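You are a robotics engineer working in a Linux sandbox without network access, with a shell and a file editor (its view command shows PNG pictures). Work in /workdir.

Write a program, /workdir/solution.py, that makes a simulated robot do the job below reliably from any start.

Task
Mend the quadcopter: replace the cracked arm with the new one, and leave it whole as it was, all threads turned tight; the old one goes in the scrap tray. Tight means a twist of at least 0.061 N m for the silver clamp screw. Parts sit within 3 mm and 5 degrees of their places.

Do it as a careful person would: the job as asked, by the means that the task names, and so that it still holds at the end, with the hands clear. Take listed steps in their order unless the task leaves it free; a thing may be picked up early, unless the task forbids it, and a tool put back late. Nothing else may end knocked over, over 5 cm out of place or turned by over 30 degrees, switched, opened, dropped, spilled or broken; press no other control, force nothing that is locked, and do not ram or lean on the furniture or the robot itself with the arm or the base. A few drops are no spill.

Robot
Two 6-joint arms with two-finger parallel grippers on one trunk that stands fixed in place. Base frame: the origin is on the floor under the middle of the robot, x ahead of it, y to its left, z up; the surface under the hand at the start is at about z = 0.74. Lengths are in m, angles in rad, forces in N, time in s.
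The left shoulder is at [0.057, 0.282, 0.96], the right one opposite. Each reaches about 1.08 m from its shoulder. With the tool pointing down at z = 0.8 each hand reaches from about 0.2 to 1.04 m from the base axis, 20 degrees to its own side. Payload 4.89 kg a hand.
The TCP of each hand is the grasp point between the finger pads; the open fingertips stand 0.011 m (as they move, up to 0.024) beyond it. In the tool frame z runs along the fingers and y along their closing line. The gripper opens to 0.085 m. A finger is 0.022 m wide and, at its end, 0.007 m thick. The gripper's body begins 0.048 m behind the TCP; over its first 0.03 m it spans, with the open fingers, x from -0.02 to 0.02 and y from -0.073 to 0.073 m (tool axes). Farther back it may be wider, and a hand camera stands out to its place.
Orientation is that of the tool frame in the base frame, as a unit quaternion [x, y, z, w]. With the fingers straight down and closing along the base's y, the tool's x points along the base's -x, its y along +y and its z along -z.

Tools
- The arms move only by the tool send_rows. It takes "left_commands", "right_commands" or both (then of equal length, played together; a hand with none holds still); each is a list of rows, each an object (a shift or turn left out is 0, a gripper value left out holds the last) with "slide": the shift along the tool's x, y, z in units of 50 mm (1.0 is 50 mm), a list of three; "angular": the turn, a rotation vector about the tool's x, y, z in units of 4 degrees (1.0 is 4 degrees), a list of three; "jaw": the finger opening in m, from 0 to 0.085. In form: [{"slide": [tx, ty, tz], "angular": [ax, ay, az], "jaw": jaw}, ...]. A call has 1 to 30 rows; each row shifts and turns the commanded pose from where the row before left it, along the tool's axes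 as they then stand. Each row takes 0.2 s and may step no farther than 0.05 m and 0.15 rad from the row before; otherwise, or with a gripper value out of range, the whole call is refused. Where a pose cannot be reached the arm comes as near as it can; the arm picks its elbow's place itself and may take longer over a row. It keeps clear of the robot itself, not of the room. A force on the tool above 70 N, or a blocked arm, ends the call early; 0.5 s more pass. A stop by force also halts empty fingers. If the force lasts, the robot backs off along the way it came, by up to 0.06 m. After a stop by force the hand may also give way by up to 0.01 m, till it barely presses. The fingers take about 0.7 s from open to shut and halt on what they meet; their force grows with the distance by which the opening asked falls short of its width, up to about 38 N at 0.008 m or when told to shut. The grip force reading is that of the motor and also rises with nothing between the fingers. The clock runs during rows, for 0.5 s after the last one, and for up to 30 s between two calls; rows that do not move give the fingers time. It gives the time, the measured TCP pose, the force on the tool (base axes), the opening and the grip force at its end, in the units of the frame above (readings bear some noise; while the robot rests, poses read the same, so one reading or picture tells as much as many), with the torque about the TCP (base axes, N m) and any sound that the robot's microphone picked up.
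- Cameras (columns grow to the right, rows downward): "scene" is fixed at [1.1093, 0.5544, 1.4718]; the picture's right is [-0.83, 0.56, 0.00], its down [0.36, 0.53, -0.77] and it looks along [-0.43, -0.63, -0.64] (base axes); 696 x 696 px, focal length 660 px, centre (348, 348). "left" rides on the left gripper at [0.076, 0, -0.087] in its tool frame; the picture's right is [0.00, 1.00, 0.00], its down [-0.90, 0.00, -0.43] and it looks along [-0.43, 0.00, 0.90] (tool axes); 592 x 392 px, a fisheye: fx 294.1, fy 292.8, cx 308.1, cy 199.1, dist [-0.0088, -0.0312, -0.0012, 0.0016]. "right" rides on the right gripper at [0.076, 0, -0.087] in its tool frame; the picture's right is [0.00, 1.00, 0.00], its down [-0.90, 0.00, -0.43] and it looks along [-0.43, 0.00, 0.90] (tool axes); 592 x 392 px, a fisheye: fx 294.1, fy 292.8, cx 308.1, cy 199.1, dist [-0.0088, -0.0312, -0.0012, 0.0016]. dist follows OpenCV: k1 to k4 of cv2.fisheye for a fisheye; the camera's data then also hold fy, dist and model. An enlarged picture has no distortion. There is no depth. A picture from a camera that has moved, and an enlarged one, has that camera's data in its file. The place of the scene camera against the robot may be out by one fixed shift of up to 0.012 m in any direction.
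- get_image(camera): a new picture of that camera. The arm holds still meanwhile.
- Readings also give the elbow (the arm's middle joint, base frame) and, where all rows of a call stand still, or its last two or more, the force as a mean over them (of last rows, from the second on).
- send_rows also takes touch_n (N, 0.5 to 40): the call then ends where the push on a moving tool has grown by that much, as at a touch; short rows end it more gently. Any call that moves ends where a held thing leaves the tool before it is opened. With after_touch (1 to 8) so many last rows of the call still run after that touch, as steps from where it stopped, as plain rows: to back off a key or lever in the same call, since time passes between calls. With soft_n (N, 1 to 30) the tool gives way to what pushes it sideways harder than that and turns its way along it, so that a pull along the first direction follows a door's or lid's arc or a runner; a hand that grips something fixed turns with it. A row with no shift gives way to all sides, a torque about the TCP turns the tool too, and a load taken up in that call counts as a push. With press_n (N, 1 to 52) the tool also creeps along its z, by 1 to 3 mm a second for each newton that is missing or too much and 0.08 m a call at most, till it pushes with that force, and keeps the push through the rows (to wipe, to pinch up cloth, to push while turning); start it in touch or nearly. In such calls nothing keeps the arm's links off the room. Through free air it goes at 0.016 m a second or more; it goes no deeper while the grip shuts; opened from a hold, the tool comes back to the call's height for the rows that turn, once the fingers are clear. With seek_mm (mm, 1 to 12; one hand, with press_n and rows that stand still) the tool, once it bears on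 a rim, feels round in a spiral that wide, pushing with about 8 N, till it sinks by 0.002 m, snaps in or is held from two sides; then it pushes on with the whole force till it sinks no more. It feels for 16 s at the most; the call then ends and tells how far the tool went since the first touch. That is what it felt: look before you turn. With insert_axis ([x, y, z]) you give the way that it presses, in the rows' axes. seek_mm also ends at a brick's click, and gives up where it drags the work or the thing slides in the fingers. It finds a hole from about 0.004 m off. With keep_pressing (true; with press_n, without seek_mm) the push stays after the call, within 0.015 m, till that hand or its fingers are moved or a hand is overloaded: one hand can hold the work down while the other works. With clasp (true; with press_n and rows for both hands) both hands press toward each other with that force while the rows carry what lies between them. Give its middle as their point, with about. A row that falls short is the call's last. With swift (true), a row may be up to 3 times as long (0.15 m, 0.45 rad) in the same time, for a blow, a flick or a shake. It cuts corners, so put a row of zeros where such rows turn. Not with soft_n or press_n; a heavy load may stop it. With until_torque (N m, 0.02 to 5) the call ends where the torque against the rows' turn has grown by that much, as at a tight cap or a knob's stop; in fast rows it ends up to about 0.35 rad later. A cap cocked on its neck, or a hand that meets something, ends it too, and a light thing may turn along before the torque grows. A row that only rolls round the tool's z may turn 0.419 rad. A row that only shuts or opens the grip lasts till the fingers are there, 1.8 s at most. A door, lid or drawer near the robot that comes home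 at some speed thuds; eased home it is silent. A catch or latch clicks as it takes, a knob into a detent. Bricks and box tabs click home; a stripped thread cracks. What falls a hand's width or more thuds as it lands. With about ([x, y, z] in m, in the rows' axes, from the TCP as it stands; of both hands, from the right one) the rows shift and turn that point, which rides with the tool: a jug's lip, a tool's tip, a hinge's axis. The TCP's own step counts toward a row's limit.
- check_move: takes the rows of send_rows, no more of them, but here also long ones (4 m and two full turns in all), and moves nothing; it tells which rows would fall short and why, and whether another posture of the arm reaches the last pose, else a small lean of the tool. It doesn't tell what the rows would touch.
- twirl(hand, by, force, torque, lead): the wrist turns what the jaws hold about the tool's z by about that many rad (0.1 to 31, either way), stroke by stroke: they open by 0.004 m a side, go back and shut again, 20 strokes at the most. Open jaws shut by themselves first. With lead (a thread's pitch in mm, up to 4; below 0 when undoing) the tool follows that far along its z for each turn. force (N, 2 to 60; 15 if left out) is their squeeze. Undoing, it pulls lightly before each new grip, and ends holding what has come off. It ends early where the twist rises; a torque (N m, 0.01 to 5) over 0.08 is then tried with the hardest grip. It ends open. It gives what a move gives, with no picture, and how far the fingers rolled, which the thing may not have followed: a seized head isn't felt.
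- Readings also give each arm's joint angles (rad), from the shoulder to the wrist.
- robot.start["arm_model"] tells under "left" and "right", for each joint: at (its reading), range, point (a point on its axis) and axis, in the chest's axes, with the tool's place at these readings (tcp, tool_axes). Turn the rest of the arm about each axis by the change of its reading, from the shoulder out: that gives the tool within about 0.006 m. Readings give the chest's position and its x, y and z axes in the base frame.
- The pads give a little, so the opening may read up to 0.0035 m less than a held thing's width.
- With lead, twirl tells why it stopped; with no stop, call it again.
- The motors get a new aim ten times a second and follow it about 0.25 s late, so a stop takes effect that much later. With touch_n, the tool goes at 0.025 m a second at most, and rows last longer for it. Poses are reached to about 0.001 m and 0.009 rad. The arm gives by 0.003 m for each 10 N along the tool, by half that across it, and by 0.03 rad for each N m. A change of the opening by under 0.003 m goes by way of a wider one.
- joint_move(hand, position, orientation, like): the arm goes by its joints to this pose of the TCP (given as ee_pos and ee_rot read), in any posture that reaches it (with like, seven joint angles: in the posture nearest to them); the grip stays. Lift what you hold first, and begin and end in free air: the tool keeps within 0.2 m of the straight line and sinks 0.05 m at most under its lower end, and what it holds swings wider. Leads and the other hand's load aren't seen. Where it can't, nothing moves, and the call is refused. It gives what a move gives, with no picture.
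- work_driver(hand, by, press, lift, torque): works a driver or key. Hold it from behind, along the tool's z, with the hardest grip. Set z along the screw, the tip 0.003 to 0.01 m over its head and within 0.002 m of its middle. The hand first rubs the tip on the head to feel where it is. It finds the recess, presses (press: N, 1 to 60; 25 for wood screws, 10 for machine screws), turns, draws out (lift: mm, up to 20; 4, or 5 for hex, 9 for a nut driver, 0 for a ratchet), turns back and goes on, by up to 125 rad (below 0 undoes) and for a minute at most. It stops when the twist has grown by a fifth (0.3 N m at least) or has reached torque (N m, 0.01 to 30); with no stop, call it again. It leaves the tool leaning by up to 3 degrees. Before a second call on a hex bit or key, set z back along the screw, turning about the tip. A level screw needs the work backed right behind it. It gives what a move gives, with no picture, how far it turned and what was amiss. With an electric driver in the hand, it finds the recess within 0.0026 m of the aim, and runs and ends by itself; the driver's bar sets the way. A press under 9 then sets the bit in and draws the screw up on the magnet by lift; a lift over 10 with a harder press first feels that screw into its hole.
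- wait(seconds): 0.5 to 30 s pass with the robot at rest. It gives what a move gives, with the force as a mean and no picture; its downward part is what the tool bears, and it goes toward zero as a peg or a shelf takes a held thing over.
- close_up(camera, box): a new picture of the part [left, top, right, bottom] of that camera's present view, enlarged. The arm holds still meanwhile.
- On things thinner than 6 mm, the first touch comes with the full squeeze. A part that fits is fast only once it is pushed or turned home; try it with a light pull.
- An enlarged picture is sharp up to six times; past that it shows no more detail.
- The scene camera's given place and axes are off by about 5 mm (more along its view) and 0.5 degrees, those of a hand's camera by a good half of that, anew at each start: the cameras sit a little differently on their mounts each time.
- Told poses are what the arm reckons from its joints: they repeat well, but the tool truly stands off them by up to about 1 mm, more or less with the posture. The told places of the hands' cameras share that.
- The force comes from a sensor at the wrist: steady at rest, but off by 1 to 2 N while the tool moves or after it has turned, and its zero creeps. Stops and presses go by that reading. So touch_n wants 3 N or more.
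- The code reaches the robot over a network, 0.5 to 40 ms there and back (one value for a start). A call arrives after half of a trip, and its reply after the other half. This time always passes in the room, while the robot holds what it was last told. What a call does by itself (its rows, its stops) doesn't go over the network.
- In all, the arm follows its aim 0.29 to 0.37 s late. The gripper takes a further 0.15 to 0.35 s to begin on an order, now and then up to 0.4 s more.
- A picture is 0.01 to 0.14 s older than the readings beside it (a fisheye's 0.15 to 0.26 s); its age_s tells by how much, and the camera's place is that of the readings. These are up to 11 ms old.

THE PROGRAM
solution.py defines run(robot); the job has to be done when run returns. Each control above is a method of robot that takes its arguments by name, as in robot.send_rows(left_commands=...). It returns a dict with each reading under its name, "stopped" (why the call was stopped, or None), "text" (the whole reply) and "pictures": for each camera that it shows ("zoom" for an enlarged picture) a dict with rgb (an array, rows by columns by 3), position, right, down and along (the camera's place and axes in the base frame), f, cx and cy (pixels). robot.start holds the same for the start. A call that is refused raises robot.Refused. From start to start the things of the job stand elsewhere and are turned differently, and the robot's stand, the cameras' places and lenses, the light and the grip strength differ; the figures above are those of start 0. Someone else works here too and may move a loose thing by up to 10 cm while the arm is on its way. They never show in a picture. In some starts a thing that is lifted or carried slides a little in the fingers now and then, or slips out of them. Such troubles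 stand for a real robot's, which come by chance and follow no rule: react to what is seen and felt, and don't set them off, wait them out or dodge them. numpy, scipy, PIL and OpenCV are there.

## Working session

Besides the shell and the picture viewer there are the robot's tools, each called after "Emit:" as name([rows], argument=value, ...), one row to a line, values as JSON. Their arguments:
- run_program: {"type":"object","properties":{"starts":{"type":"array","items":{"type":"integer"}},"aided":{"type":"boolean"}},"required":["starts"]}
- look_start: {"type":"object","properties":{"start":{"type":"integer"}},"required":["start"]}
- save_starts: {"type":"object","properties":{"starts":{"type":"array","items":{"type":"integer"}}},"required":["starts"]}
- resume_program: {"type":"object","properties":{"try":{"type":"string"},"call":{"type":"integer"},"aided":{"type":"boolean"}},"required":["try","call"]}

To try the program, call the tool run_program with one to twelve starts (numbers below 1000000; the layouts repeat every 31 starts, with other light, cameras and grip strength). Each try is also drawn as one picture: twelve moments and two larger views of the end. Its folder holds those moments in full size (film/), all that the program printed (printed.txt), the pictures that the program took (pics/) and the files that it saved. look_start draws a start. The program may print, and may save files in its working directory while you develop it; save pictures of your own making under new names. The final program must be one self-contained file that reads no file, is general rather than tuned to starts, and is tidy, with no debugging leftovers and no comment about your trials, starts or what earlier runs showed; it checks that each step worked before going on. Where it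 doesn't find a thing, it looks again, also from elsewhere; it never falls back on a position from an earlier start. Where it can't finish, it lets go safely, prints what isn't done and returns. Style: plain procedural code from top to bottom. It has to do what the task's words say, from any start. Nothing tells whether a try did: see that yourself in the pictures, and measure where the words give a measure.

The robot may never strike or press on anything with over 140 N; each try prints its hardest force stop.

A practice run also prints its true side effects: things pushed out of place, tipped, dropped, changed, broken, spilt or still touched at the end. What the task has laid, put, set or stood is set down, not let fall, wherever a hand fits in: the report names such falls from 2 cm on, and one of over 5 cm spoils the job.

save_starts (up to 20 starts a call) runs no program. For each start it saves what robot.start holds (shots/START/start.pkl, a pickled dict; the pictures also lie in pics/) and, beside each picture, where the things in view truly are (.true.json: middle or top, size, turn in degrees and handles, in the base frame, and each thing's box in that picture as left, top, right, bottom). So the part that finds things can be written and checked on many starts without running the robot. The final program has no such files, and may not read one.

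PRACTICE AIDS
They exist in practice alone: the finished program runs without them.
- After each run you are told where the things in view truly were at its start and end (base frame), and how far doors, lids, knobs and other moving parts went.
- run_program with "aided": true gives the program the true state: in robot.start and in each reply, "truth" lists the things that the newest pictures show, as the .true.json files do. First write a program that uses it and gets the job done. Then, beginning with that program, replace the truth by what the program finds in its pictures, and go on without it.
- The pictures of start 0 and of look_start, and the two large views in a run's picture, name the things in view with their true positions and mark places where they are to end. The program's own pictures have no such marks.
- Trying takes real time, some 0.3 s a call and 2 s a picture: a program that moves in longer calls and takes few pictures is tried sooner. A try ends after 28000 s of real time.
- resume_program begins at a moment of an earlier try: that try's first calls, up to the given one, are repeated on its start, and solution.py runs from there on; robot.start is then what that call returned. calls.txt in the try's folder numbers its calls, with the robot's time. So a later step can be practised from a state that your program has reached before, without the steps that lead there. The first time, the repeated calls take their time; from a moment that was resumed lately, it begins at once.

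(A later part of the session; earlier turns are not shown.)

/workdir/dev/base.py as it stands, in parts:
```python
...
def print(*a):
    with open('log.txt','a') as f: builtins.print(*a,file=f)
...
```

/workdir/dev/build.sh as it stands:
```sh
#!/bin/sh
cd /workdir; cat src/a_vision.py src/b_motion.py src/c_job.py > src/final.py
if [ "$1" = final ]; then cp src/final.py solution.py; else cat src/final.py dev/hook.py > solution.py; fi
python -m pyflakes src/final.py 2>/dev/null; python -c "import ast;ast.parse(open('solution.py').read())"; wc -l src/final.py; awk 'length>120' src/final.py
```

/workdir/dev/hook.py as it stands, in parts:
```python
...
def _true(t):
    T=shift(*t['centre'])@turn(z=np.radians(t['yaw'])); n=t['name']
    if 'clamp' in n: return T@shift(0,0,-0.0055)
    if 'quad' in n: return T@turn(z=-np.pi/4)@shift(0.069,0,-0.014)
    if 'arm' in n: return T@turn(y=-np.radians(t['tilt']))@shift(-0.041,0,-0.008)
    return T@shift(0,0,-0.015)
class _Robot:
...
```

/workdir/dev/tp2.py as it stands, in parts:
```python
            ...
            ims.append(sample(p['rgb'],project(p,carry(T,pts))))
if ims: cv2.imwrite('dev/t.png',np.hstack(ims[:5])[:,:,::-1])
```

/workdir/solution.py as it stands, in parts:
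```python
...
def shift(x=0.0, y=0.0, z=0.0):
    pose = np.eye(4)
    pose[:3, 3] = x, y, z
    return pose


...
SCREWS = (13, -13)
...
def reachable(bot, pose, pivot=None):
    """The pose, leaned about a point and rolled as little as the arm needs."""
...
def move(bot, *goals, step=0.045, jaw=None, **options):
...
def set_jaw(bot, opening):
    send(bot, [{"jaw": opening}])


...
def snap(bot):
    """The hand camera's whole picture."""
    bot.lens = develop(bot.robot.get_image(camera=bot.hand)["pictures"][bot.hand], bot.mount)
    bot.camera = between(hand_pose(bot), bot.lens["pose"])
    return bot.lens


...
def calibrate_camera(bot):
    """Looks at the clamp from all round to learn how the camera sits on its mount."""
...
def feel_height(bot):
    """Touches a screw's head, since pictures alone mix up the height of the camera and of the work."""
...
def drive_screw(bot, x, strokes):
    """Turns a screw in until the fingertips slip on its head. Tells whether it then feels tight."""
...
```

Emit:
run_program(starts=[1000,1001,1002,1003,1004,1005,1006,1007,1008,1009,1010,1011])

```text
start 1000: the program ran to its end; ended at 591 s after 290 calls; force stops 0; side effects: none; picture: runs/026_start1000/film.png
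truly, at the start (base frame, m): new arm middle [0.629, -0.016, 0.761], turned 120.0 degrees; red arm clamp middle [0.824, 0.054, 0.769], turned 180.0 degrees; silver clamp screw middle [0.837, 0.054, 0.766], turned -135.0 degrees; silver clamp screw middle [0.811, 0.054, 0.766], turned -135.0 degrees; cracked arm middle [0.783, 0.054, 0.772], turned 180.0 degrees; scrap tray top [0.793, -0.19, 0.744], turned -135.0 degrees; scrap tray middle [0.793, -0.19, 0.755], turned -135.0 degrees; yellow hex driver middle [1.045, 0.192, 0.815], turned -135.0 degrees; long-range quadcopter middle [0.893, 0.054, 0.778], turned -135.0 degrees
truly, at the end (base frame, m): new arm middle [0.784, 0.054, 0.772], turned -180.0 degrees; red arm clamp middle [0.825, 0.054, 0.769], turned -180.0 degrees; silver clamp screw middle [0.837, 0.054, 0.766], turned 2.0 degrees; silver clamp screw middle [0.811, 0.054, 0.766], turned 32.0 degrees; cracked arm middle [0.791, -0.192, 0.765], turned 46.0 degrees; scrap tray top [0.793, -0.19, 0.744], turned -135.0 degrees; long-range quadcopter middle [0.893, 0.054, 0.778], turned -135.0 degrees; yellow hex driver middle [1.045, 0.192, 0.815], turned -135.0 degrees; scrap tray middle [0.793, -0.19, 0.755], turned -135.0 degrees; leaflet middle [1.036, -0.192, 0.873], turned -136.0 degrees
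The new arm is fitted, both screws are tight and the cracked arm lies in the tray.

start 1001: the program ran to its end; ended at 447 s after 211 calls; force stops 0; side effects: none; picture: runs/026_start1001/film.png
truly, at the start (base frame, m): new arm middle [0.635, -0.092, 0.761], turned 142.0 degrees; red arm clamp middle [0.644, 0.071, 0.769], turned -135.0 degrees; silver clamp screw middle [0.653, 0.08, 0.766], turned -90.0 degrees; silver clamp screw middle [0.635, 0.062, 0.766], turned -90.0 degrees; cracked arm middle [0.615, 0.042, 0.772], turned -135.0 degrees; scrap tray top [0.767, -0.132, 0.744], turned -89.0 degrees; yellow hex driver middle [0.703, 0.325, 0.815], turned -90.0 degrees; long-range quadcopter middle [0.693, 0.12, 0.778], turned -90.0 degrees; scrap tray middle [0.767, -0.132, 0.755], turned -89.0 degrees; leaflet middle [0.954, 0.12, 0.873], turned -88.0 degrees; white cell collar middle [0.673, 0.595, 0.744], turned -87.0 degrees
truly, at the end (base frame, m): new arm middle [0.614, 0.043, 0.772], turned -136.0 degrees; red arm clamp middle [0.644, 0.072, 0.769], turned -136.0 degrees; silver clamp screw middle [0.653, 0.081, 0.766], turned 72.0 degrees; silver clamp screw middle [0.634, 0.063, 0.766], turned 66.0 degrees; cracked arm middle [0.766, -0.129, 0.765], turned -89.0 degrees; scrap tray top [0.767, -0.132, 0.744], turned -89.0 degrees; long-range quadcopter middle [0.693, 0.12, 0.778], turned -91.0 degrees; yellow hex driver middle [0.703, 0.325, 0.815], turned -90.0 degrees; scrap tray middle [0.767, -0.132, 0.755], turned -89.0 degrees; leaflet middle [0.954, 0.12, 0.873], turned -88.0 degrees
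The new arm is fitted, both screws are tight and the cracked arm lies in the tray.

start 1002: the program ran to its end; ended at 449 s after 214 calls; force stops 0; side effects: none; picture: runs/026_start1002/film.png
truly, at the start (base frame, m): new arm middle [0.65, -0.105, 0.766], turned 71.0 degrees; red arm clamp middle [0.644, 0.071, 0.769], turned -135.0 degrees; silver clamp screw middle [0.653, 0.08, 0.766], turned -90.0 degrees; silver clamp screw middle [0.635, 0.062, 0.766], turned -90.0 degrees; cracked arm middle [0.615, 0.042, 0.772], turned -135.0 degrees; scrap tray top [0.784, -0.132, 0.744], turned -93.0 degrees; yellow hex driver middle [0.703, 0.325, 0.815], turned -90.0 degrees; long-range quadcopter middle [0.693, 0.12, 0.778], turned -90.0 degrees; scrap tray middle [0.784, -0.132, 0.755], turned -93.0 degrees; white cell collar middle [0.673, 0.595, 0.744], turned -87.0 degrees; leaflet middle [0.963, 0.131, 0.873], turned -88.0 degrees; contact board middle [0.738, 0.595, 0.749], turned 88.0 degrees
truly, at the end (base frame, m): new arm middle [0.616, 0.042, 0.772], turned -135.0 degrees; red arm clamp middle [0.644, 0.071, 0.769], turned -135.0 degrees; silver clamp screw middle [0.654, 0.08, 0.766], turned 52.0 degrees; silver clamp screw middle [0.635, 0.061, 0.766], turned 57.0 degrees; cracked arm middle [0.783, -0.13, 0.765], turned -93.0 degrees; scrap tray top [0.784, -0.132, 0.744], turned -93.0 degrees; long-range quadcopter middle [0.693, 0.12, 0.778], turned -90.0 degrees; yellow hex driver middle [0.703, 0.325, 0.815], turned -90.0 degrees; scrap tray middle [0.784, -0.132, 0.755], turned -93.0 degrees; leaflet middle [0.963, 0.131, 0.873], turned -88.0 degrees
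The new arm is fitted, both screws are tight and the cracked arm lies in the tray.

start 1003: the program ran to its end; ended at 465 s after 213 calls; force stops 0; side effects: none; picture: runs/026_start1003/film.png
truly, at the start (base frame, m): new arm middle [0.514, -0.175, 0.761], turned -171.0 degrees; red arm clamp middle [0.594, 0.121, 0.769], turned -135.0 degrees; silver clamp screw middle [0.603, 0.13, 0.766], turned -90.0 degrees; silver clamp screw middle [0.585, 0.112, 0.766], turned -90.0 degrees; cracked arm middle [0.565, 0.092, 0.772], turned -135.0 degrees; scrap tray top [0.734, -0.09, 0.744], turned -90.0 degrees; yellow hex driver middle [0.653, 0.375, 0.815], turned -90.0 degrees; long-range quadcopter middle [0.643, 0.17, 0.778], turned -90.0 degrees; leaflet middle [0.907, 0.174, 0.873], turned -88.0 degrees; contact board middle [0.688, 0.645, 0.749], turned 88.0 degrees; white cell collar middle [0.623, 0.645, 0.744], turned -87.0 degrees; scrap tray middle [0.734, -0.09, 0.755], turned -90.0 degrees
truly, at the end (base frame, m): new arm middle [0.565, 0.093, 0.772], turned -135.0 degrees; red arm clamp middle [0.594, 0.122, 0.769], turned -135.0 degrees; silver clamp screw middle [0.603, 0.13, 0.766], turned 65.0 degrees; silver clamp screw middle [0.585, 0.112, 0.766], turned 57.0 degrees; cracked arm middle [0.734, -0.09, 0.765], turned -90.0 degrees; scrap tray top [0.734, -0.09, 0.744], turned -90.0 degrees; long-range quadcopter middle [0.643, 0.17, 0.778], turned -90.0 degrees; yellow hex driver middle [0.653, 0.375, 0.815], turned -90.0 degrees; scrap tray middle [0.734, -0.09, 0.755], turned -90.0 degrees; leaflet middle [0.907, 0.174, 0.873], turned -88.0 degrees
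The new arm is fitted, both screws are tight and the cracked arm lies in the tray.

start 1004: the program ran to its end; ended at 467 s after 210 calls; force stops 0; side effects: none; picture: runs/026_start1004/film.png
truly, at the start (base frame, m): new arm middle [0.657, -0.077, 0.766], turned -179.0 degrees; red arm clamp middle [0.824, 0.054, 0.769], turned 180.0 degrees; cracked arm middle [0.783, 0.054, 0.772], turned 180.0 degrees; scrap tray top [0.779, -0.189, 0.744], turned -143.0 degrees; scrap tray middle [0.779, -0.189, 0.755], turned -143.0 degrees
truly, at the end (base frame, m): new arm middle [0.783, 0.056, 0.772], turned 179.0 degrees; red arm clamp middle [0.824, 0.055, 0.769], turned 179.0 degrees; silver clamp screw middle [0.837, 0.055, 0.766], turned -1.0 degrees; silver clamp screw middle [0.811, 0.056, 0.766], turned -2.0 degrees; cracked arm middle [0.778, -0.189, 0.765], turned 37.0 degrees; scrap tray top [0.779, -0.189, 0.744], turned -143.0 degrees; long-range quadcopter middle [0.893, 0.054, 0.778], turned -136.0 degrees; yellow hex driver middle [1.045, 0.192, 0.815], turned -135.0 degrees; scrap tray middle [0.779, -0.189, 0.755], turned -143.0 degrees; leaflet middle [1.079, -0.138, 0.873], turned -135.0 degrees
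The new arm is fitted, both screws are tight and the cracked arm lies in the tray.

start 1005: the program ran to its end; ended at 457 s after 209 calls; force stops 0; side effects: none; picture: runs/026_start1005/film.png
truly, at the start (base frame, m): new arm middle [0.638, -0.128, 0.766], turned -170.0 degrees; red arm clamp middle [0.789, 0.019, 0.769], turned -180.0 degrees; silver clamp screw middle [0.802, 0.019, 0.766], turned -135.0 degrees; silver clamp screw middle [0.776, 0.019, 0.766], turned -135.0 degrees; cracked arm middle [0.748, 0.019, 0.772], turned -180.0 degrees; scrap tray top [0.731, -0.218, 0.744], turned -135.0 degrees; scrap tray middle [0.731, -0.218, 0.755], turned -135.0 degrees
truly, at the end (base frame, m): new arm middle [0.748, 0.021, 0.772], turned 180.0 degrees; red arm clamp middle [0.789, 0.02, 0.769], turned 180.0 degrees; silver clamp screw middle [0.802, 0.02, 0.766], turned 2.0 degrees; silver clamp screw middle [0.776, 0.02, 0.766], turned -9.0 degrees; cracked arm middle [0.73, -0.218, 0.765], turned 45.0 degrees; scrap tray top [0.731, -0.218, 0.744], turned -135.0 degrees; long-range quadcopter middle [0.858, 0.019, 0.778], turned -136.0 degrees; yellow hex driver middle [1.01, 0.157, 0.815], turned -135.0 degrees; scrap tray middle [0.731, -0.218, 0.755], turned -135.0 degrees; leaflet middle [1.035, -0.174, 0.873], turned -137.0 degrees
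The new arm is fitted, both screws are tight and the cracked arm lies in the tray.

start 1006: the program ran to its end; ended at 453 s after 213 calls; force stops 0; side effects: none; picture: runs/026_start1006/film.png
truly, at the start (base frame, m): new arm middle [0.703, 0.005, 0.761], turned -7.0 degrees; red arm clamp middle [0.895, 0.125, 0.769], turned 180.0 degrees; silver clamp screw middle [0.908, 0.125, 0.766], turned -135.0 degrees; silver clamp screw middle [0.882, 0.125, 0.766], turned -135.0 degrees; cracked arm middle [0.854, 0.125, 0.772], turned 180.0 degrees; scrap tray top [0.827, -0.098, 0.744], turned 43.0 degrees; scrap tray middle [0.827, -0.098, 0.755], turned 43.0 degrees
truly, at the end (base frame, m): new arm middle [0.854, 0.124, 0.772], turned -180.0 degrees; red arm clamp middle [0.895, 0.124, 0.769], turned -180.0 degrees; silver clamp screw middle [0.908, 0.124, 0.766], turned 33.0 degrees; silver clamp screw middle [0.882, 0.124, 0.766], turned 35.0 degrees; cracked arm middle [0.827, -0.098, 0.765], turned 43.0 degrees; scrap tray top [0.827, -0.098, 0.744], turned 43.0 degrees; long-range quadcopter middle [0.964, 0.124, 0.778], turned -135.0 degrees; yellow hex driver middle [1.116, 0.263, 0.815], turned -135.0 degrees; scrap tray middle [0.827, -0.098, 0.755], turned 43.0 degrees; leaflet middle [1.145, -0.05, 0.873], turned -137.0 degrees
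The new arm is fitted, both screws are tight and the cracked arm lies in the tray.

start 1007: the program ran to its end; ended at 479 s after 224 calls; force stops 0; side effects: none; picture: runs/026_start1007/film.png
truly, at the start (base frame, m): new arm middle [0.76, 0.001, 0.761], turned -33.0 degrees; red arm clamp middle [0.859, 0.09, 0.769], turned 180.0 degrees; silver clamp screw middle [0.872, 0.09, 0.766], turned -135.0 degrees; silver clamp screw middle [0.846, 0.09, 0.766], turned -135.0 degrees; cracked arm middle [0.818, 0.09, 0.772], turned 180.0 degrees; scrap tray top [0.789, -0.179, 0.744], turned -132.0 degrees; scrap tray middle [0.789, -0.179, 0.755], turned -132.0 degrees
truly, at the end (base frame, m): new arm middle [0.819, 0.089, 0.772], turned 180.0 degrees; red arm clamp middle [0.86, 0.089, 0.769], turned 180.0 degrees; silver clamp screw middle [0.873, 0.089, 0.766], turned 11.0 degrees; silver clamp screw middle [0.847, 0.089, 0.766], turned -41.0 degrees; cracked arm middle [0.791, -0.18, 0.765], turned 48.0 degrees; scrap tray top [0.789, -0.179, 0.744], turned -132.0 degrees; long-range quadcopter middle [0.929, 0.089, 0.778], turned -135.0 degrees; yellow hex driver middle [1.081, 0.227, 0.815], turned -135.0 degrees; leaflet middle [1.071, -0.14, 0.873], turned -135.0 degrees; scrap tray middle [0.789, -0.179, 0.755], turned -132.0 degrees
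The new arm is fitted, both screws are tight and the cracked arm lies in the tray.

start 1008: the program ran to its end; ended at 476 s after 220 calls; force stops 0; side effects: none; picture: runs/026_start1008/film.png
truly, at the start (base frame, m): new arm middle [0.608, -0.085, 0.761], turned -60.0 degrees; red arm clamp middle [0.824, 0.054, 0.769], turned 180.0 degrees; silver clamp screw middle [0.837, 0.054, 0.766], turned -135.0 degrees; silver clamp screw middle [0.811, 0.054, 0.766], turned -135.0 degrees; cracked arm middle [0.783, 0.054, 0.772], turned 180.0 degrees; scrap tray top [0.762, -0.191, 0.744], turned -148.0 degrees; scrap tray middle [0.762, -0.191, 0.755], turned -148.0 degrees
truly, at the end (base frame, m): new arm middle [0.783, 0.054, 0.772], turned -180.0 degrees; red arm clamp middle [0.824, 0.054, 0.769], turned -180.0 degrees; silver clamp screw middle [0.837, 0.054, 0.766], turned 19.0 degrees; silver clamp screw middle [0.811, 0.054, 0.766], turned 7.0 degrees; cracked arm middle [0.762, -0.191, 0.765], turned 33.0 degrees; scrap tray top [0.762, -0.191, 0.744], turned -148.0 degrees; long-range quadcopter middle [0.893, 0.055, 0.778], turned -135.0 degrees; yellow hex driver middle [1.045, 0.192, 0.815], turned -135.0 degrees; scrap tray middle [0.762, -0.191, 0.755], turned -148.0 degrees; leaflet middle [1.034, -0.181, 0.873], turned -136.0 degrees
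The new arm is fitted, both screws are tight and the cracked arm lies in the tray.

start 1009: the program ran to its end; ended at 464 s after 214 calls; force stops 0; side effects: none; picture: runs/026_start1009/film.png
truly, at the start (base frame, m): new arm middle [0.698, -0.036, 0.761], turned -27.0 degrees; red arm clamp middle [0.895, 0.125, 0.769], turned 180.0 degrees; silver clamp screw middle [0.908, 0.125, 0.766], turned -135.0 degrees; silver clamp screw middle [0.882, 0.125, 0.766], turned -135.0 degrees; cracked arm middle [0.854, 0.125, 0.772], turned 180.0 degrees; scrap tray top [0.844, -0.123, 0.744], turned -135.0 degrees; scrap tray middle [0.844, -0.123, 0.755], turned -135.0 degrees
truly, at the end (base frame, m): new arm middle [0.854, 0.124, 0.772], turned -179.0 degrees; red arm clamp middle [0.895, 0.124, 0.769], turned -180.0 degrees; silver clamp screw middle [0.908, 0.124, 0.766], turned 18.0 degrees; silver clamp screw middle [0.882, 0.124, 0.766], turned 7.0 degrees; cracked arm middle [0.842, -0.128, 0.765], turned 45.0 degrees; scrap tray top [0.844, -0.123, 0.744], turned -135.0 degrees; long-range quadcopter middle [0.964, 0.125, 0.778], turned -135.0 degrees; yellow hex driver middle [1.116, 0.263, 0.815], turned -135.0 degrees; scrap tray middle [0.844, -0.123, 0.755], turned -135.0 degrees; leaflet middle [1.11, -0.093, 0.873], turned -135.0 degrees
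The new arm is fitted, both screws are tight and the cracked arm lies in the tray.

start 1010: the program ran to its end; ended at 460 s after 211 calls; force stops 0; side effects: none; picture: runs/026_start1010/film.png
truly, at the start (base frame, m): new arm middle [0.686, 0.053, 0.761], turned 121.0 degrees; red arm clamp middle [0.859, 0.09, 0.769], turned 180.0 degrees; silver clamp screw middle [0.872, 0.09, 0.766], turned -135.0 degrees; cracked arm middle [0.818, 0.09, 0.772], turned 180.0 degrees; scrap tray top [0.796, -0.186, 0.744], turned -112.0 degrees; scrap tray middle [0.796, -0.186, 0.755], turned -112.0 degrees
truly, at the end (base frame, m): new arm middle [0.818, 0.09, 0.772], turned 179.0 degrees; red arm clamp middle [0.86, 0.089, 0.769], turned 179.0 degrees; silver clamp screw middle [0.872, 0.089, 0.766], turned 0.0 degrees; silver clamp screw middle [0.846, 0.089, 0.766], turned -1.0 degrees; cracked arm middle [0.797, -0.184, 0.765], turned -113.0 degrees; scrap tray top [0.796, -0.186, 0.744], turned -112.0 degrees; long-range quadcopter middle [0.928, 0.089, 0.778], turned -135.0 degrees; yellow hex driver middle [1.081, 0.227, 0.815], turned -135.0 degrees; scrap tray middle [0.796, -0.186, 0.755], turned -112.0 degrees; leaflet middle [1.16, -0.057, 0.873], turned -137.0 degrees
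The new arm is fitted, both screws are tight and the cracked arm lies in the tray.

start 1011: the program ran to its end; ended at 456 s after 212 calls; force stops 0; side effects: none; picture: runs/026_start1011/film.png
truly, at the start (base frame, m): new arm middle [0.619, -0.074, 0.761], turned 16.0 degrees; red arm clamp middle [0.824, -0.016, 0.769], turned 180.0 degrees; silver clamp screw middle [0.837, -0.016, 0.766], turned -135.0 degrees; silver clamp screw middle [0.811, -0.016, 0.766], turned -135.0 degrees; cracked arm middle [0.783, -0.016, 0.772], turned 180.0 degrees; scrap tray top [0.748, -0.249, 0.744], turned -145.0 degrees; scrap tray middle [0.748, -0.249, 0.755], turned -145.0 degrees
truly, at the end (base frame, m): new arm middle [0.783, -0.017, 0.772], turned -179.0 degrees; red arm clamp middle [0.824, -0.017, 0.769], turned -179.0 degrees; silver clamp screw middle [0.837, -0.017, 0.766], turned -13.0 degrees; silver clamp screw middle [0.811, -0.017, 0.766], turned 5.0 degrees; cracked arm middle [0.749, -0.251, 0.765], turned 36.0 degrees; scrap tray top [0.748, -0.249, 0.744], turned -145.0 degrees; long-range quadcopter middle [0.893, -0.017, 0.778], turned -135.0 degrees; yellow hex driver middle [1.045, 0.121, 0.815], turned -135.0 degrees; scrap tray middle [0.748, -0.249, 0.755], turned -145.0 degrees; leaflet middle [1.048, -0.239, 0.873], turned -134.0 degrees
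The new arm is fitted, both screws are tight and the cracked arm lies in the tray.
```

View /workdir/runs/026_start1000/film.png

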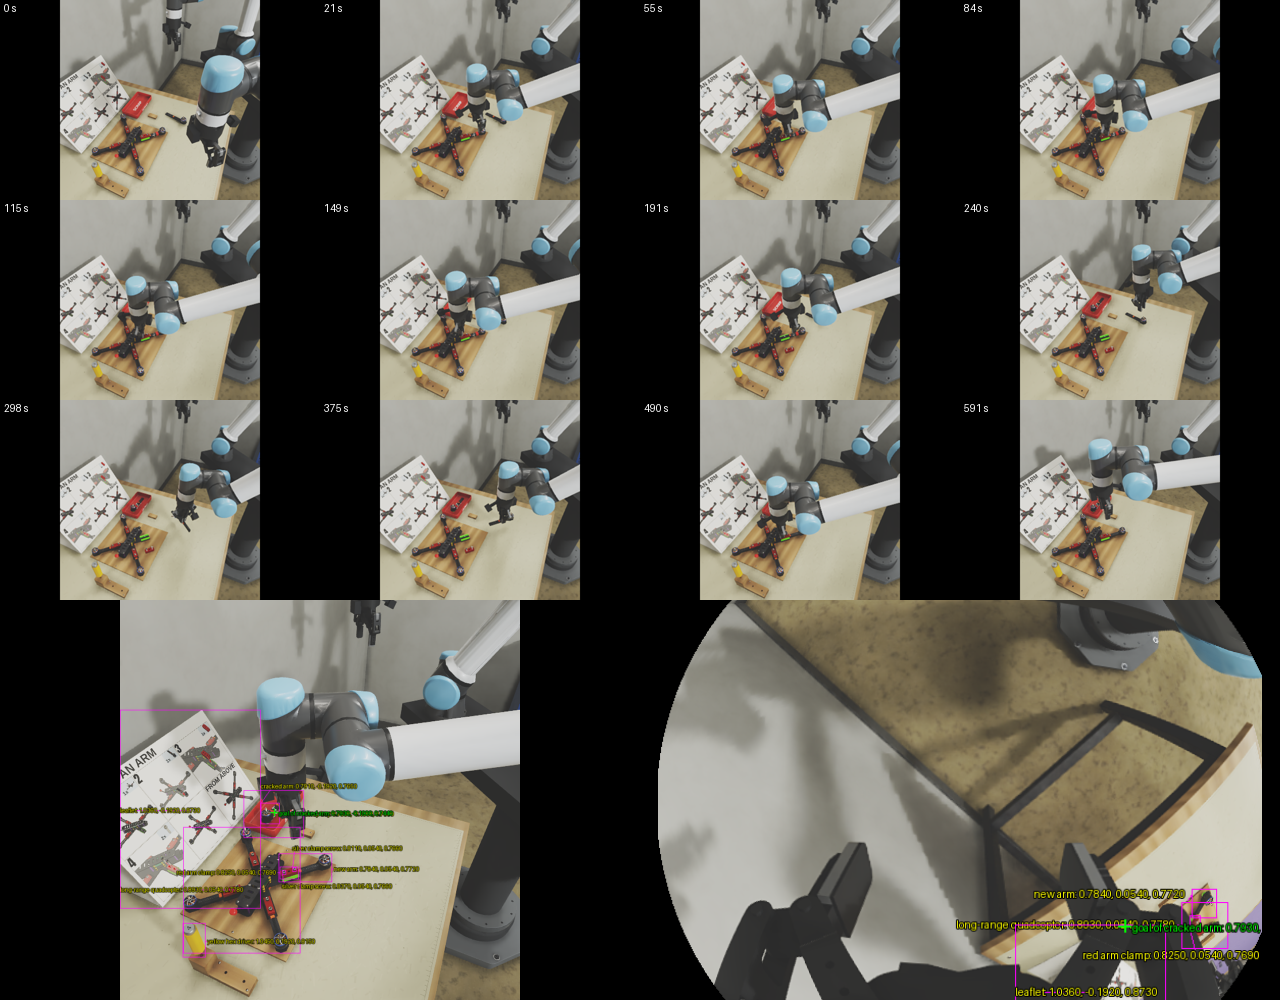

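```bash
cd /workdir; ls runs/026_start1000; sed -n '92,100p' runs/026_start1000/calls.txt | cut -c1-220; grep -c "left the tool" runs/026_*/calls.txt | tr '\n' ' '
```

```text
calls.txt
film
film.png
pics
printed.txt
solution.py
92 207.6 s send_rows
93 209.9 s send_rows
94 213.3 s send_rows
95 216.4 s send_rows
96 216.4 s get_image
97 222.6 s send_rows
98 223.9 s send_rows
99 225.8 s send_rows
100 228.8 s send_rows
runs/026_start1000/calls.txt:0 runs/026_start1001/calls.txt:0 runs/026_start1002/calls.txt:0 runs/026_start1003/calls.txt:0 runs/026_start1004/calls.txt:0 runs/026_start1005/calls.txt:0 runs/026_start1006/calls.txt:0 runs/026_start1007/calls.txt:0 runs/026_start1008/calls.txt:0 runs/026_start1009/calls.txt:0 runs/026_start1010/calls.txt:0 runs/026_start1011/calls.txt:0 
```

```bash
cd /workdir; ls runs/026_start1000/pics | grep png | tr '\n' ' '; echo; ls runs/026_start1001/pics | grep -c png; cat > dev/sheet.py <<'E'
import sys,glob,cv2,numpy as np
ims=[]
for a in sys.argv[1:]:
    run,i,j=a.split(':')
    for f in sorted(glob.glob(f'runs/{run}/pics/*.png'))[int(i):int(j)]:
        im=cv2.imread(f); h,w=im.shape[:2]; im=cv2.resize(im[:,(w-h)//2:(w+h)//2],(190,190),interpolation=cv2.INTER_AREA)
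        cv2.putText(im,run[9:]+':'+f.split('/')[-1][:3],(2,14),0,0.5,(255,0,255),1); ims.append(im)
while len(ims)%8: ims.append(ims[0]*0)
cv2.imwrite('dev/t.png',np.vstack([np.hstack(ims[i:i+8]) for i in range(0,len(ims),8)]))
E
python dev/sheet.py 026_start1000:21:45
```

```text
000_left.png 000_right.png 000_scene.png 002_scene.png 004_left.png 005_zoom.png 008_zoom.png 010_zoom.png 013_zoom.png 015_zoom.png 018_zoom.png 024_zoom.png 054_zoom.png 082_left.png 084_zoom.png 101_zoom.png 102_scene.png 104_left.png 105_zoom.png 108_zoom.png 122_left.png 128_left.png 129_zoom.png 131_left.png 133_left.png 134_zoom.png 135_zoom.png 136_zoom.png 139_zoom.png 142_zoom.png 158_left.png 160_left.png 161_zoom.png 162_zoom.png 164_zoom.png 168_zoom.png 184_left.png 185_zoom.png 186_zoom.png 189_zoom.png 203_left.png 205_left.png 206_zoom.png 207_zoom.png 209_zoom.png 213_zoom.png 228_zoom.png 229_zoom.png 237_zoom.png 238_zoom.png 240_zoom.png 252_zoom.png 253_zoom.png 255_zoom.png 264_zoom.png 273_zoom.png 274_zoom.png 276_zoom.png 303_zoom.png 305_zoom.png 333_zoom.png 
43
```

View /workdir/dev/t.png

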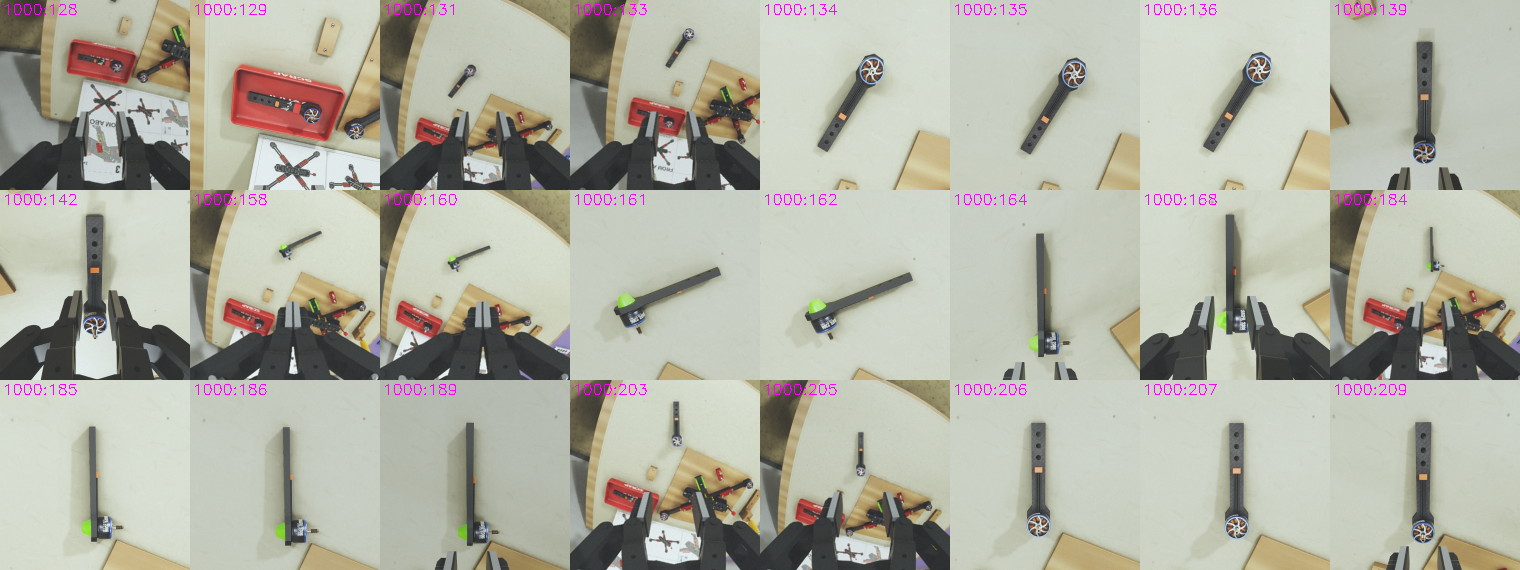

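Emit:
run_program(starts=[1012,1013,1014,1015,1016,1017,1018,1019,1020,1021,1022,1023])

```text
start 1012: the program ran to its end; ended at 459 s after 206 calls; force stops 0; side effects: none; picture: runs/027_start1012/film.png
truly, at the start (base frame, m): new arm middle [0.664, -0.105, 0.761], turned 96.0 degrees; red arm clamp middle [0.859, 0.019, 0.769], turned 180.0 degrees; silver clamp screw middle [0.872, 0.019, 0.766], turned -135.0 degrees; silver clamp screw middle [0.846, 0.019, 0.766], turned -135.0 degrees; cracked arm middle [0.818, 0.019, 0.772], turned 180.0 degrees; scrap tray top [0.789, -0.219, 0.744], turned -135.0 degrees; scrap tray middle [0.789, -0.219, 0.755], turned -135.0 degrees; leaflet middle [1.075, -0.2, 0.873], turned -134.0 degrees
truly, at the end (base frame, m): new arm middle [0.819, 0.02, 0.772], turned 180.0 degrees; red arm clamp middle [0.86, 0.02, 0.769], turned 179.0 degrees; silver clamp screw middle [0.873, 0.02, 0.766], turned 33.0 degrees; silver clamp screw middle [0.847, 0.02, 0.766], turned 28.0 degrees; cracked arm middle [0.786, -0.221, 0.765], turned 45.0 degrees; scrap tray top [0.789, -0.219, 0.744], turned -135.0 degrees; long-range quadcopter middle [0.929, 0.019, 0.778], turned -136.0 degrees; yellow hex driver middle [1.08, 0.157, 0.815], turned -135.0 degrees; scrap tray middle [0.789, -0.219, 0.755], turned -135.0 degrees; leaflet middle [1.075, -0.2, 0.873], turned -134.0 degrees
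The new arm is fitted, both screws are tight and the cracked arm lies in the tray.

start 1013: the program ran to its end; ended at 462 s after 216 calls; force stops 0; side effects: none; picture: runs/027_start1013/film.png
truly, at the start (base frame, m): new arm middle [0.687, -0.064, 0.761], turned 78.0 degrees; red arm clamp middle [0.859, 0.09, 0.769], turned -180.0 degrees; cracked arm middle [0.818, 0.09, 0.772], turned -180.0 degrees; scrap tray top [0.778, -0.162, 0.744], turned -145.0 degrees; scrap tray middle [0.778, -0.162, 0.755], turned -145.0 degrees
truly, at the end (base frame, m): new arm middle [0.819, 0.092, 0.772], turned 179.0 degrees; red arm clamp middle [0.86, 0.091, 0.769], turned 179.0 degrees; silver clamp screw middle [0.873, 0.091, 0.766], turned 26.0 degrees; silver clamp screw middle [0.847, 0.091, 0.766], turned 15.0 degrees; cracked arm middle [0.775, -0.163, 0.765], turned 35.0 degrees; scrap tray top [0.778, -0.162, 0.744], turned -145.0 degrees; long-range quadcopter middle [0.929, 0.09, 0.778], turned -136.0 degrees; yellow hex driver middle [1.08, 0.228, 0.815], turned -135.0 degrees; scrap tray middle [0.778, -0.162, 0.755], turned -145.0 degrees; leaflet middle [1.131, -0.097, 0.873], turned -136.0 degrees
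The new arm is fitted, both screws are tight and the cracked arm lies in the tray.

start 1014: the program ran to its end; ended at 453 s after 214 calls; force stops 0; side effects: none; picture: runs/027_start1014/film.png
truly, at the start (base frame, m): new arm middle [0.583, -0.125, 0.761], turned 95.0 degrees; red arm clamp middle [0.644, 0.071, 0.769], turned -135.0 degrees; silver clamp screw middle [0.653, 0.08, 0.766], turned -90.0 degrees; silver clamp screw middle [0.635, 0.062, 0.766], turned -90.0 degrees; cracked arm middle [0.615, 0.042, 0.772], turned -135.0 degrees; scrap tray top [0.758, -0.134, 0.744], turned -101.0 degrees; yellow hex driver middle [0.703, 0.325, 0.815], turned -90.0 degrees; long-range quadcopter middle [0.693, 0.12, 0.778], turned -90.0 degrees; scrap tray middle [0.758, -0.134, 0.755], turned -101.0 degrees; leaflet middle [0.958, 0.11, 0.873], turned -88.0 degrees
truly, at the end (base frame, m): new arm middle [0.617, 0.041, 0.772], turned -133.0 degrees; red arm clamp middle [0.645, 0.07, 0.769], turned -134.0 degrees; silver clamp screw middle [0.654, 0.08, 0.766], turned 75.0 degrees; silver clamp screw middle [0.636, 0.061, 0.766], turned 65.0 degrees; cracked arm middle [0.759, -0.133, 0.765], turned -101.0 degrees; scrap tray top [0.758, -0.134, 0.744], turned -101.0 degrees; long-range quadcopter middle [0.693, 0.12, 0.778], turned -89.0 degrees; yellow hex driver middle [0.703, 0.325, 0.815], turned -90.0 degrees; scrap tray middle [0.758, -0.134, 0.755], turned -101.0 degrees; leaflet middle [0.958, 0.11, 0.873], turned -88.0 degrees
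The new arm is fitted, both screws are tight and the cracked arm lies in the tray.

start 1015: the program ran to its end; ended at 445 s after 207 calls; force stops 0; side effects: none; picture: runs/027_start1015/film.png
truly, at the start (base frame, m): new arm middle [0.635, -0.044, 0.761], turned -82.0 degrees; red arm clamp middle [0.859, 0.09, 0.769], turned 180.0 degrees; silver clamp screw middle [0.846, 0.09, 0.766], turned -135.0 degrees; cracked arm middle [0.818, 0.09, 0.772], turned 180.0 degrees; scrap tray top [0.774, -0.173, 0.744], turned -120.0 degrees; scrap tray middle [0.774, -0.173, 0.755], turned -120.0 degrees
truly, at the end (base frame, m): new arm middle [0.818, 0.09, 0.772], turned 179.0 degrees; red arm clamp middle [0.859, 0.089, 0.769], turned 179.0 degrees; silver clamp screw middle [0.872, 0.089, 0.766], turned 9.0 degrees; silver clamp screw middle [0.846, 0.089, 0.766], turned 12.0 degrees; cracked arm middle [0.774, -0.171, 0.765], turned -120.0 degrees; scrap tray top [0.774, -0.173, 0.744], turned -120.0 degrees; long-range quadcopter middle [0.928, 0.089, 0.778], turned -135.0 degrees; yellow hex driver middle [1.081, 0.227, 0.815], turned -135.0 degrees; scrap tray middle [0.774, -0.173, 0.755], turned -120.0 degrees; leaflet middle [1.109, -0.116, 0.873], turned -136.0 degrees
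The new arm is fitted, both screws are tight and the cracked arm lies in the tray.

start 1016: the program ran to its end; ended at 582 s after 275 calls; force stops 0; side effects: none; picture: runs/027_start1016/film.png
truly, at the start (base frame, m): new arm middle [0.67, -0.133, 0.761], turned 43.0 degrees; red arm clamp middle [0.824, 0.054, 0.769], turned 180.0 degrees; silver clamp screw middle [0.811, 0.054, 0.766], turned -135.0 degrees; cracked arm middle [0.783, 0.054, 0.772], turned 180.0 degrees; scrap tray top [0.765, -0.205, 0.744], turned -134.0 degrees; scrap tray middle [0.765, -0.205, 0.755], turned -134.0 degrees; leaflet middle [1.051, -0.171, 0.873], turned -137.0 degrees
truly, at the end (base frame, m): new arm middle [0.784, 0.056, 0.772], turned 179.0 degrees; red arm clamp middle [0.825, 0.055, 0.769], turned 179.0 degrees; silver clamp screw middle [0.837, 0.055, 0.766], turned 31.0 degrees; silver clamp screw middle [0.811, 0.056, 0.766], turned 28.0 degrees; cracked arm middle [0.764, -0.207, 0.765], turned 46.0 degrees; scrap tray top [0.765, -0.205, 0.744], turned -134.0 degrees; long-range quadcopter middle [0.893, 0.054, 0.778], turned -136.0 degrees; yellow hex driver middle [1.045, 0.192, 0.815], turned -135.0 degrees; scrap tray middle [0.765, -0.205, 0.755], turned -134.0 degrees; leaflet middle [1.051, -0.171, 0.873], turned -137.0 degrees
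The new arm is fitted, both screws are tight and the cracked arm lies in the tray.

start 1017: the program ran to its end; ended at 500 s after 228 calls; force stops 0; side effects: none; picture: runs/027_start1017/film.png
truly, at the start (base frame, m): new arm middle [0.621, -0.086, 0.766], turned 164.0 degrees; red arm clamp middle [0.789, 0.019, 0.769], turned 180.0 degrees; silver clamp screw middle [0.802, 0.019, 0.766], turned -135.0 degrees; silver clamp screw middle [0.776, 0.019, 0.766], turned -135.0 degrees; cracked arm middle [0.748, 0.019, 0.772], turned 180.0 degrees; scrap tray top [0.694, -0.225, 0.744], turned -143.0 degrees; scrap tray middle [0.694, -0.225, 0.755], turned -143.0 degrees; yellow hex driver middle [1.01, 0.157, 0.815], turned -135.0 degrees; long-range quadcopter middle [0.858, 0.019, 0.778], turned -135.0 degrees
truly, at the end (base frame, m): new arm middle [0.748, 0.018, 0.772], turned 180.0 degrees; red arm clamp middle [0.789, 0.018, 0.769], turned 180.0 degrees; silver clamp screw middle [0.802, 0.018, 0.766], turned -96.0 degrees; silver clamp screw middle [0.776, 0.018, 0.766], turned 1.0 degrees; cracked arm middle [0.691, -0.225, 0.765], turned 37.0 degrees; scrap tray top [0.694, -0.225, 0.744], turned -143.0 degrees; long-range quadcopter middle [0.858, 0.019, 0.778], turned -134.0 degrees; yellow hex driver middle [1.01, 0.157, 0.815], turned -135.0 degrees; scrap tray middle [0.694, -0.225, 0.755], turned -143.0 degrees; leaflet middle [0.967, -0.269, 0.873], turned -135.0 degrees
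The new arm is fitted, both screws are tight and the cracked arm lies in the tray.

start 1018: the program ran to its end; ended at 481 s after 217 calls; force stops 0; side effects: none; picture: runs/027_start1018/film.png
truly, at the start (base frame, m): new arm middle [0.78, 0.005, 0.766], turned -63.0 degrees; red arm clamp middle [0.895, 0.125, 0.769], turned 180.0 degrees; silver clamp screw middle [0.908, 0.125, 0.766], turned -135.0 degrees; silver clamp screw middle [0.882, 0.125, 0.766], turned -135.0 degrees; cracked arm middle [0.854, 0.125, 0.772], turned 180.0 degrees; scrap tray top [0.844, -0.123, 0.744], turned -135.0 degrees; scrap tray middle [0.844, -0.123, 0.755], turned -135.0 degrees
truly, at the end (base frame, m): new arm middle [0.854, 0.124, 0.772], turned -180.0 degrees; red arm clamp middle [0.895, 0.124, 0.769], turned -180.0 degrees; silver clamp screw middle [0.908, 0.124, 0.766], turned 27.0 degrees; silver clamp screw middle [0.882, 0.124, 0.766], turned 34.0 degrees; cracked arm middle [0.844, -0.125, 0.765], turned 45.0 degrees; scrap tray top [0.844, -0.123, 0.744], turned -135.0 degrees; long-range quadcopter middle [0.964, 0.125, 0.778], turned -134.0 degrees; yellow hex driver middle [1.116, 0.263, 0.815], turned -135.0 degrees; scrap tray middle [0.844, -0.123, 0.755], turned -135.0 degrees; leaflet middle [1.15, -0.059, 0.873], turned -133.0 degrees
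The new arm is fitted, both screws are tight and the cracked arm lies in the tray.

start 1019: the program ran to its end; ended at 464 s after 211 calls; force stops 0; side effects: none; picture: runs/027_start1019/film.png
truly, at the start (base frame, m): new arm middle [0.736, -0.011, 0.766], turned -177.0 degrees; red arm clamp middle [0.895, 0.125, 0.769], turned 180.0 degrees; cracked arm middle [0.854, 0.125, 0.772], turned 180.0 degrees; scrap tray top [0.818, -0.162, 0.744], turned -135.0 degrees; scrap tray middle [0.818, -0.162, 0.755], turned -135.0 degrees
truly, at the end (base frame, m): new arm middle [0.854, 0.127, 0.772], turned 179.0 degrees; red arm clamp middle [0.895, 0.126, 0.769], turned 179.0 degrees; silver clamp screw middle [0.908, 0.126, 0.766], turned 12.0 degrees; silver clamp screw middle [0.882, 0.126, 0.766], turned -5.0 degrees; cracked arm middle [0.818, -0.164, 0.765], turned 47.0 degrees; scrap tray top [0.818, -0.162, 0.744], turned -135.0 degrees; long-range quadcopter middle [0.964, 0.125, 0.778], turned -136.0 degrees; yellow hex driver middle [1.116, 0.263, 0.815], turned -135.0 degrees; leaflet middle [1.16, -0.043, 0.873], turned -134.0 degrees; scrap tray middle [0.818, -0.162, 0.755], turned -135.0 degrees
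The new arm is fitted, both screws are tight and the cracked arm lies in the tray.

start 1020: the program ran to its end; ended at 611 s after 301 calls; force stops 0; side effects: none; picture: runs/027_start1020/film.png
truly, at the start (base frame, m): new arm middle [0.703, 0.002, 0.761], turned -1.0 degrees; red arm clamp middle [0.859, 0.09, 0.769], turned 180.0 degrees; cracked arm middle [0.818, 0.09, 0.772], turned 180.0 degrees; scrap tray top [0.796, -0.154, 0.744], turned -142.0 degrees; scrap tray middle [0.796, -0.154, 0.755], turned -142.0 degrees
truly, at the end (base frame, m): new arm middle [0.819, 0.089, 0.772], turned -180.0 degrees; red arm clamp middle [0.86, 0.089, 0.769], turned -180.0 degrees; silver clamp screw middle [0.873, 0.089, 0.766], turned 22.0 degrees; silver clamp screw middle [0.847, 0.089, 0.766], turned 15.0 degrees; cracked arm middle [0.802, -0.16, 0.756], turned 40.0 degrees; scrap tray top [0.796, -0.154, 0.744], turned -142.0 degrees; long-range quadcopter middle [0.929, 0.09, 0.778], turned -135.0 degrees; yellow hex driver middle [1.081, 0.227, 0.815], turned -135.0 degrees; scrap tray middle [0.796, -0.154, 0.755], turned -142.0 degrees; leaflet middle [1.064, -0.14, 0.873], turned -134.0 degrees
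The new arm is fitted, both screws are tight and the cracked arm lies in the tray.

start 1021: the program ran to its end; ended at 453 s after 208 calls; force stops 0; side effects: none; picture: runs/027_start1021/film.png
truly, at the start (base frame, m): new arm middle [0.57, -0.118, 0.761], turned -7.0 degrees; red arm clamp middle [0.789, 0.019, 0.769], turned 180.0 degrees; silver clamp screw middle [0.802, 0.019, 0.766], turned -135.0 degrees; silver clamp screw middle [0.776, 0.019, 0.766], turned -135.0 degrees; cracked arm middle [0.748, 0.019, 0.772], turned 180.0 degrees; scrap tray top [0.731, -0.22, 0.744], turned -132.0 degrees; scrap tray middle [0.731, -0.22, 0.755], turned -132.0 degrees
truly, at the end (base frame, m): new arm middle [0.748, 0.019, 0.772], turned 179.0 degrees; red arm clamp middle [0.788, 0.019, 0.769], turned 180.0 degrees; silver clamp screw middle [0.801, 0.019, 0.766], turned 38.0 degrees; silver clamp screw middle [0.775, 0.019, 0.766], turned 19.0 degrees; cracked arm middle [0.728, -0.222, 0.765], turned 47.0 degrees; scrap tray top [0.731, -0.22, 0.744], turned -132.0 degrees; long-range quadcopter middle [0.857, 0.019, 0.778], turned -135.0 degrees; yellow hex driver middle [1.01, 0.157, 0.815], turned -135.0 degrees; scrap tray middle [0.731, -0.22, 0.755], turned -132.0 degrees; leaflet middle [1.041, -0.177, 0.873], turned -133.0 degrees
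The new arm is fitted, both screws are tight and the cracked arm lies in the tray.

start 1022: the program ran to its end; ended at 456 s after 210 calls; force stops 0; side effects: none; picture: runs/027_start1022/film.png
truly, at the start (base frame, m): new arm middle [0.685, -0.014, 0.761], turned 71.0 degrees; red arm clamp middle [0.859, 0.09, 0.769], turned 180.0 degrees; silver clamp screw middle [0.872, 0.09, 0.766], turned -135.0 degrees; silver clamp screw middle [0.846, 0.09, 0.766], turned -135.0 degrees; cracked arm middle [0.818, 0.09, 0.772], turned 180.0 degrees; scrap tray top [0.757, -0.17, 0.744], turned -128.0 degrees; scrap tray middle [0.757, -0.17, 0.755], turned -128.0 degrees
truly, at the end (base frame, m): new arm middle [0.819, 0.089, 0.772], turned -180.0 degrees; red arm clamp middle [0.86, 0.089, 0.769], turned -180.0 degrees; silver clamp screw middle [0.873, 0.089, 0.766], turned 0.0 degrees; silver clamp screw middle [0.847, 0.089, 0.766], turned 4.0 degrees; cracked arm middle [0.755, -0.171, 0.765], turned 52.0 degrees; scrap tray top [0.757, -0.17, 0.744], turned -128.0 degrees; long-range quadcopter middle [0.929, 0.09, 0.778], turned -135.0 degrees; yellow hex driver middle [1.081, 0.227, 0.815], turned -135.0 degrees; scrap tray middle [0.757, -0.17, 0.755], turned -128.0 degrees; leaflet middle [1.093, -0.134, 0.873], turned -136.0 degrees
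The new arm is fitted, both screws are tight and the cracked arm lies in the tray.

start 1023: the program ran to its end; ended at 490 s after 226 calls; force stops 0; side effects: none; picture: runs/027_start1023/film.png
truly, at the start (base frame, m): new arm middle [0.625, 0.044, 0.761], turned -56.0 degrees; red arm clamp middle [0.824, 0.054, 0.769], turned 180.0 degrees; silver clamp screw middle [0.837, 0.054, 0.766], turned -135.0 degrees; silver clamp screw middle [0.811, 0.054, 0.766], turned -135.0 degrees; cracked arm middle [0.783, 0.054, 0.772], turned 180.0 degrees; scrap tray top [0.725, -0.176, 0.744], turned -160.0 degrees; scrap tray middle [0.725, -0.176, 0.755], turned -160.0 degrees; long-range quadcopter middle [0.893, 0.054, 0.778], turned -135.0 degrees; yellow hex driver middle [1.045, 0.192, 0.815], turned -135.0 degrees
truly, at the end (base frame, m): new arm middle [0.783, 0.054, 0.772], turned 180.0 degrees; red arm clamp middle [0.824, 0.054, 0.769], turned 180.0 degrees; silver clamp screw middle [0.837, 0.054, 0.766], turned 14.0 degrees; silver clamp screw middle [0.811, 0.054, 0.766], turned -17.0 degrees; cracked arm middle [0.723, -0.177, 0.765], turned 20.0 degrees; scrap tray top [0.725, -0.176, 0.744], turned -160.0 degrees; long-range quadcopter middle [0.893, 0.054, 0.778], turned -135.0 degrees; yellow hex driver middle [1.045, 0.192, 0.815], turned -135.0 degrees; scrap tray middle [0.725, -0.176, 0.755], turned -160.0 degrees; leaflet middle [1.068, -0.144, 0.873], turned -134.0 degrees
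The new arm is fitted, both screws are tight and the cracked arm lies in the tray.
```

```bash
cd /workdir; tail -2 runs/027_start1017/calls.txt; cat > dev/exp9.py <<'E'

def run(robot):
    robot=_Robot(robot)
    bot = SimpleNamespace(robot=robot, now=robot.start, hand="left", mount=np.eye(4), table=0.74, seat=None, near=None, filled_tray=None)
    def screws():
        move(bot,reachable(bot,bot.seat@shift(0.03,0,0.08)),jaw=0.05)
        return [(t['centre'][2],t['yaw']) for t in snap(bot)['truth'] if 'screw' in t['name']]
    set_jaw(bot,0.06)
    bot.seat=_true([t for t in snap(bot)['truth'] if t['name']=='red arm clamp'][0])
    calibrate_camera(bot); feel_height(bot); print('before',screws())
    print([drive_screw(bot,x,2) for x in SCREWS],'after',screws())
E
dev/build.sh; cat dev/exp9.py >> solution.py
```

```text
227 497.4 s close_up
228 499.5 s send_rows
1198 src/final.py
```

Emit:
resume_program(try="027_start1017", call=228, aided=true)

```text
start 1017: the program ran to its end; ended at 604 s after 54 calls; force stops 0; side effects: none; picture: runs/028_start1017/film.png
truly, at the start (base frame, m): new arm middle [0.621, -0.086, 0.766], turned 164.0 degrees; red arm clamp middle [0.789, 0.019, 0.769], turned 180.0 degrees; silver clamp screw middle [0.802, 0.019, 0.766], turned -135.0 degrees; silver clamp screw middle [0.776, 0.019, 0.766], turned -135.0 degrees; cracked arm middle [0.748, 0.019, 0.772], turned 180.0 degrees; scrap tray top [0.694, -0.225, 0.744], turned -143.0 degrees; scrap tray middle [0.694, -0.225, 0.755], turned -143.0 degrees; yellow hex driver middle [1.01, 0.157, 0.815], turned -135.0 degrees; long-range quadcopter middle [0.858, 0.019, 0.778], turned -135.0 degrees
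truly, at the end (base frame, m): new arm middle [0.748, 0.018, 0.772], turned 180.0 degrees; red arm clamp middle [0.789, 0.018, 0.769], turned 180.0 degrees; silver clamp screw middle [0.802, 0.018, 0.766], turned -101.0 degrees; silver clamp screw middle [0.776, 0.018, 0.766], turned -1.0 degrees; cracked arm middle [0.691, -0.225, 0.765], turned 37.0 degrees; scrap tray top [0.694, -0.225, 0.744], turned -143.0 degrees; long-range quadcopter middle [0.858, 0.019, 0.778], turned -134.0 degrees; scrap tray middle [0.694, -0.225, 0.755], turned -143.0 degrees; leaflet middle [0.967, -0.269, 0.873], turned -135.0 degrees
before [(0.766, -96.0), (0.766, 1.0)]
[True, True] after [(0.766, -101.0), (0.766, -1.0)]
```

```bash
cd /workdir; dev/build.sh final; md5sum solution.py; for r in runs/02[67]_*; do echo -n "${r#*start}:$(ls $r/pics | grep -c png) "; done; python dev/sheet.py 027_start1016:26:42 027_start1020:18:50
```

```text
1198 src/final.py
7a27eff1fbd6bb1fe0634a4003e4ef7d  solution.py
1000:61 1001:43 1002:44 1003:42 1004:42 1005:42 1006:43 1007:41 1008:51 1009:43 1010:42 1011:41 1012:42 1013:42 1014:42 1015:40 1016:58 1017:42 1018:43 1019:42 1020:62 1021:40 1022:42 1023:41 
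```

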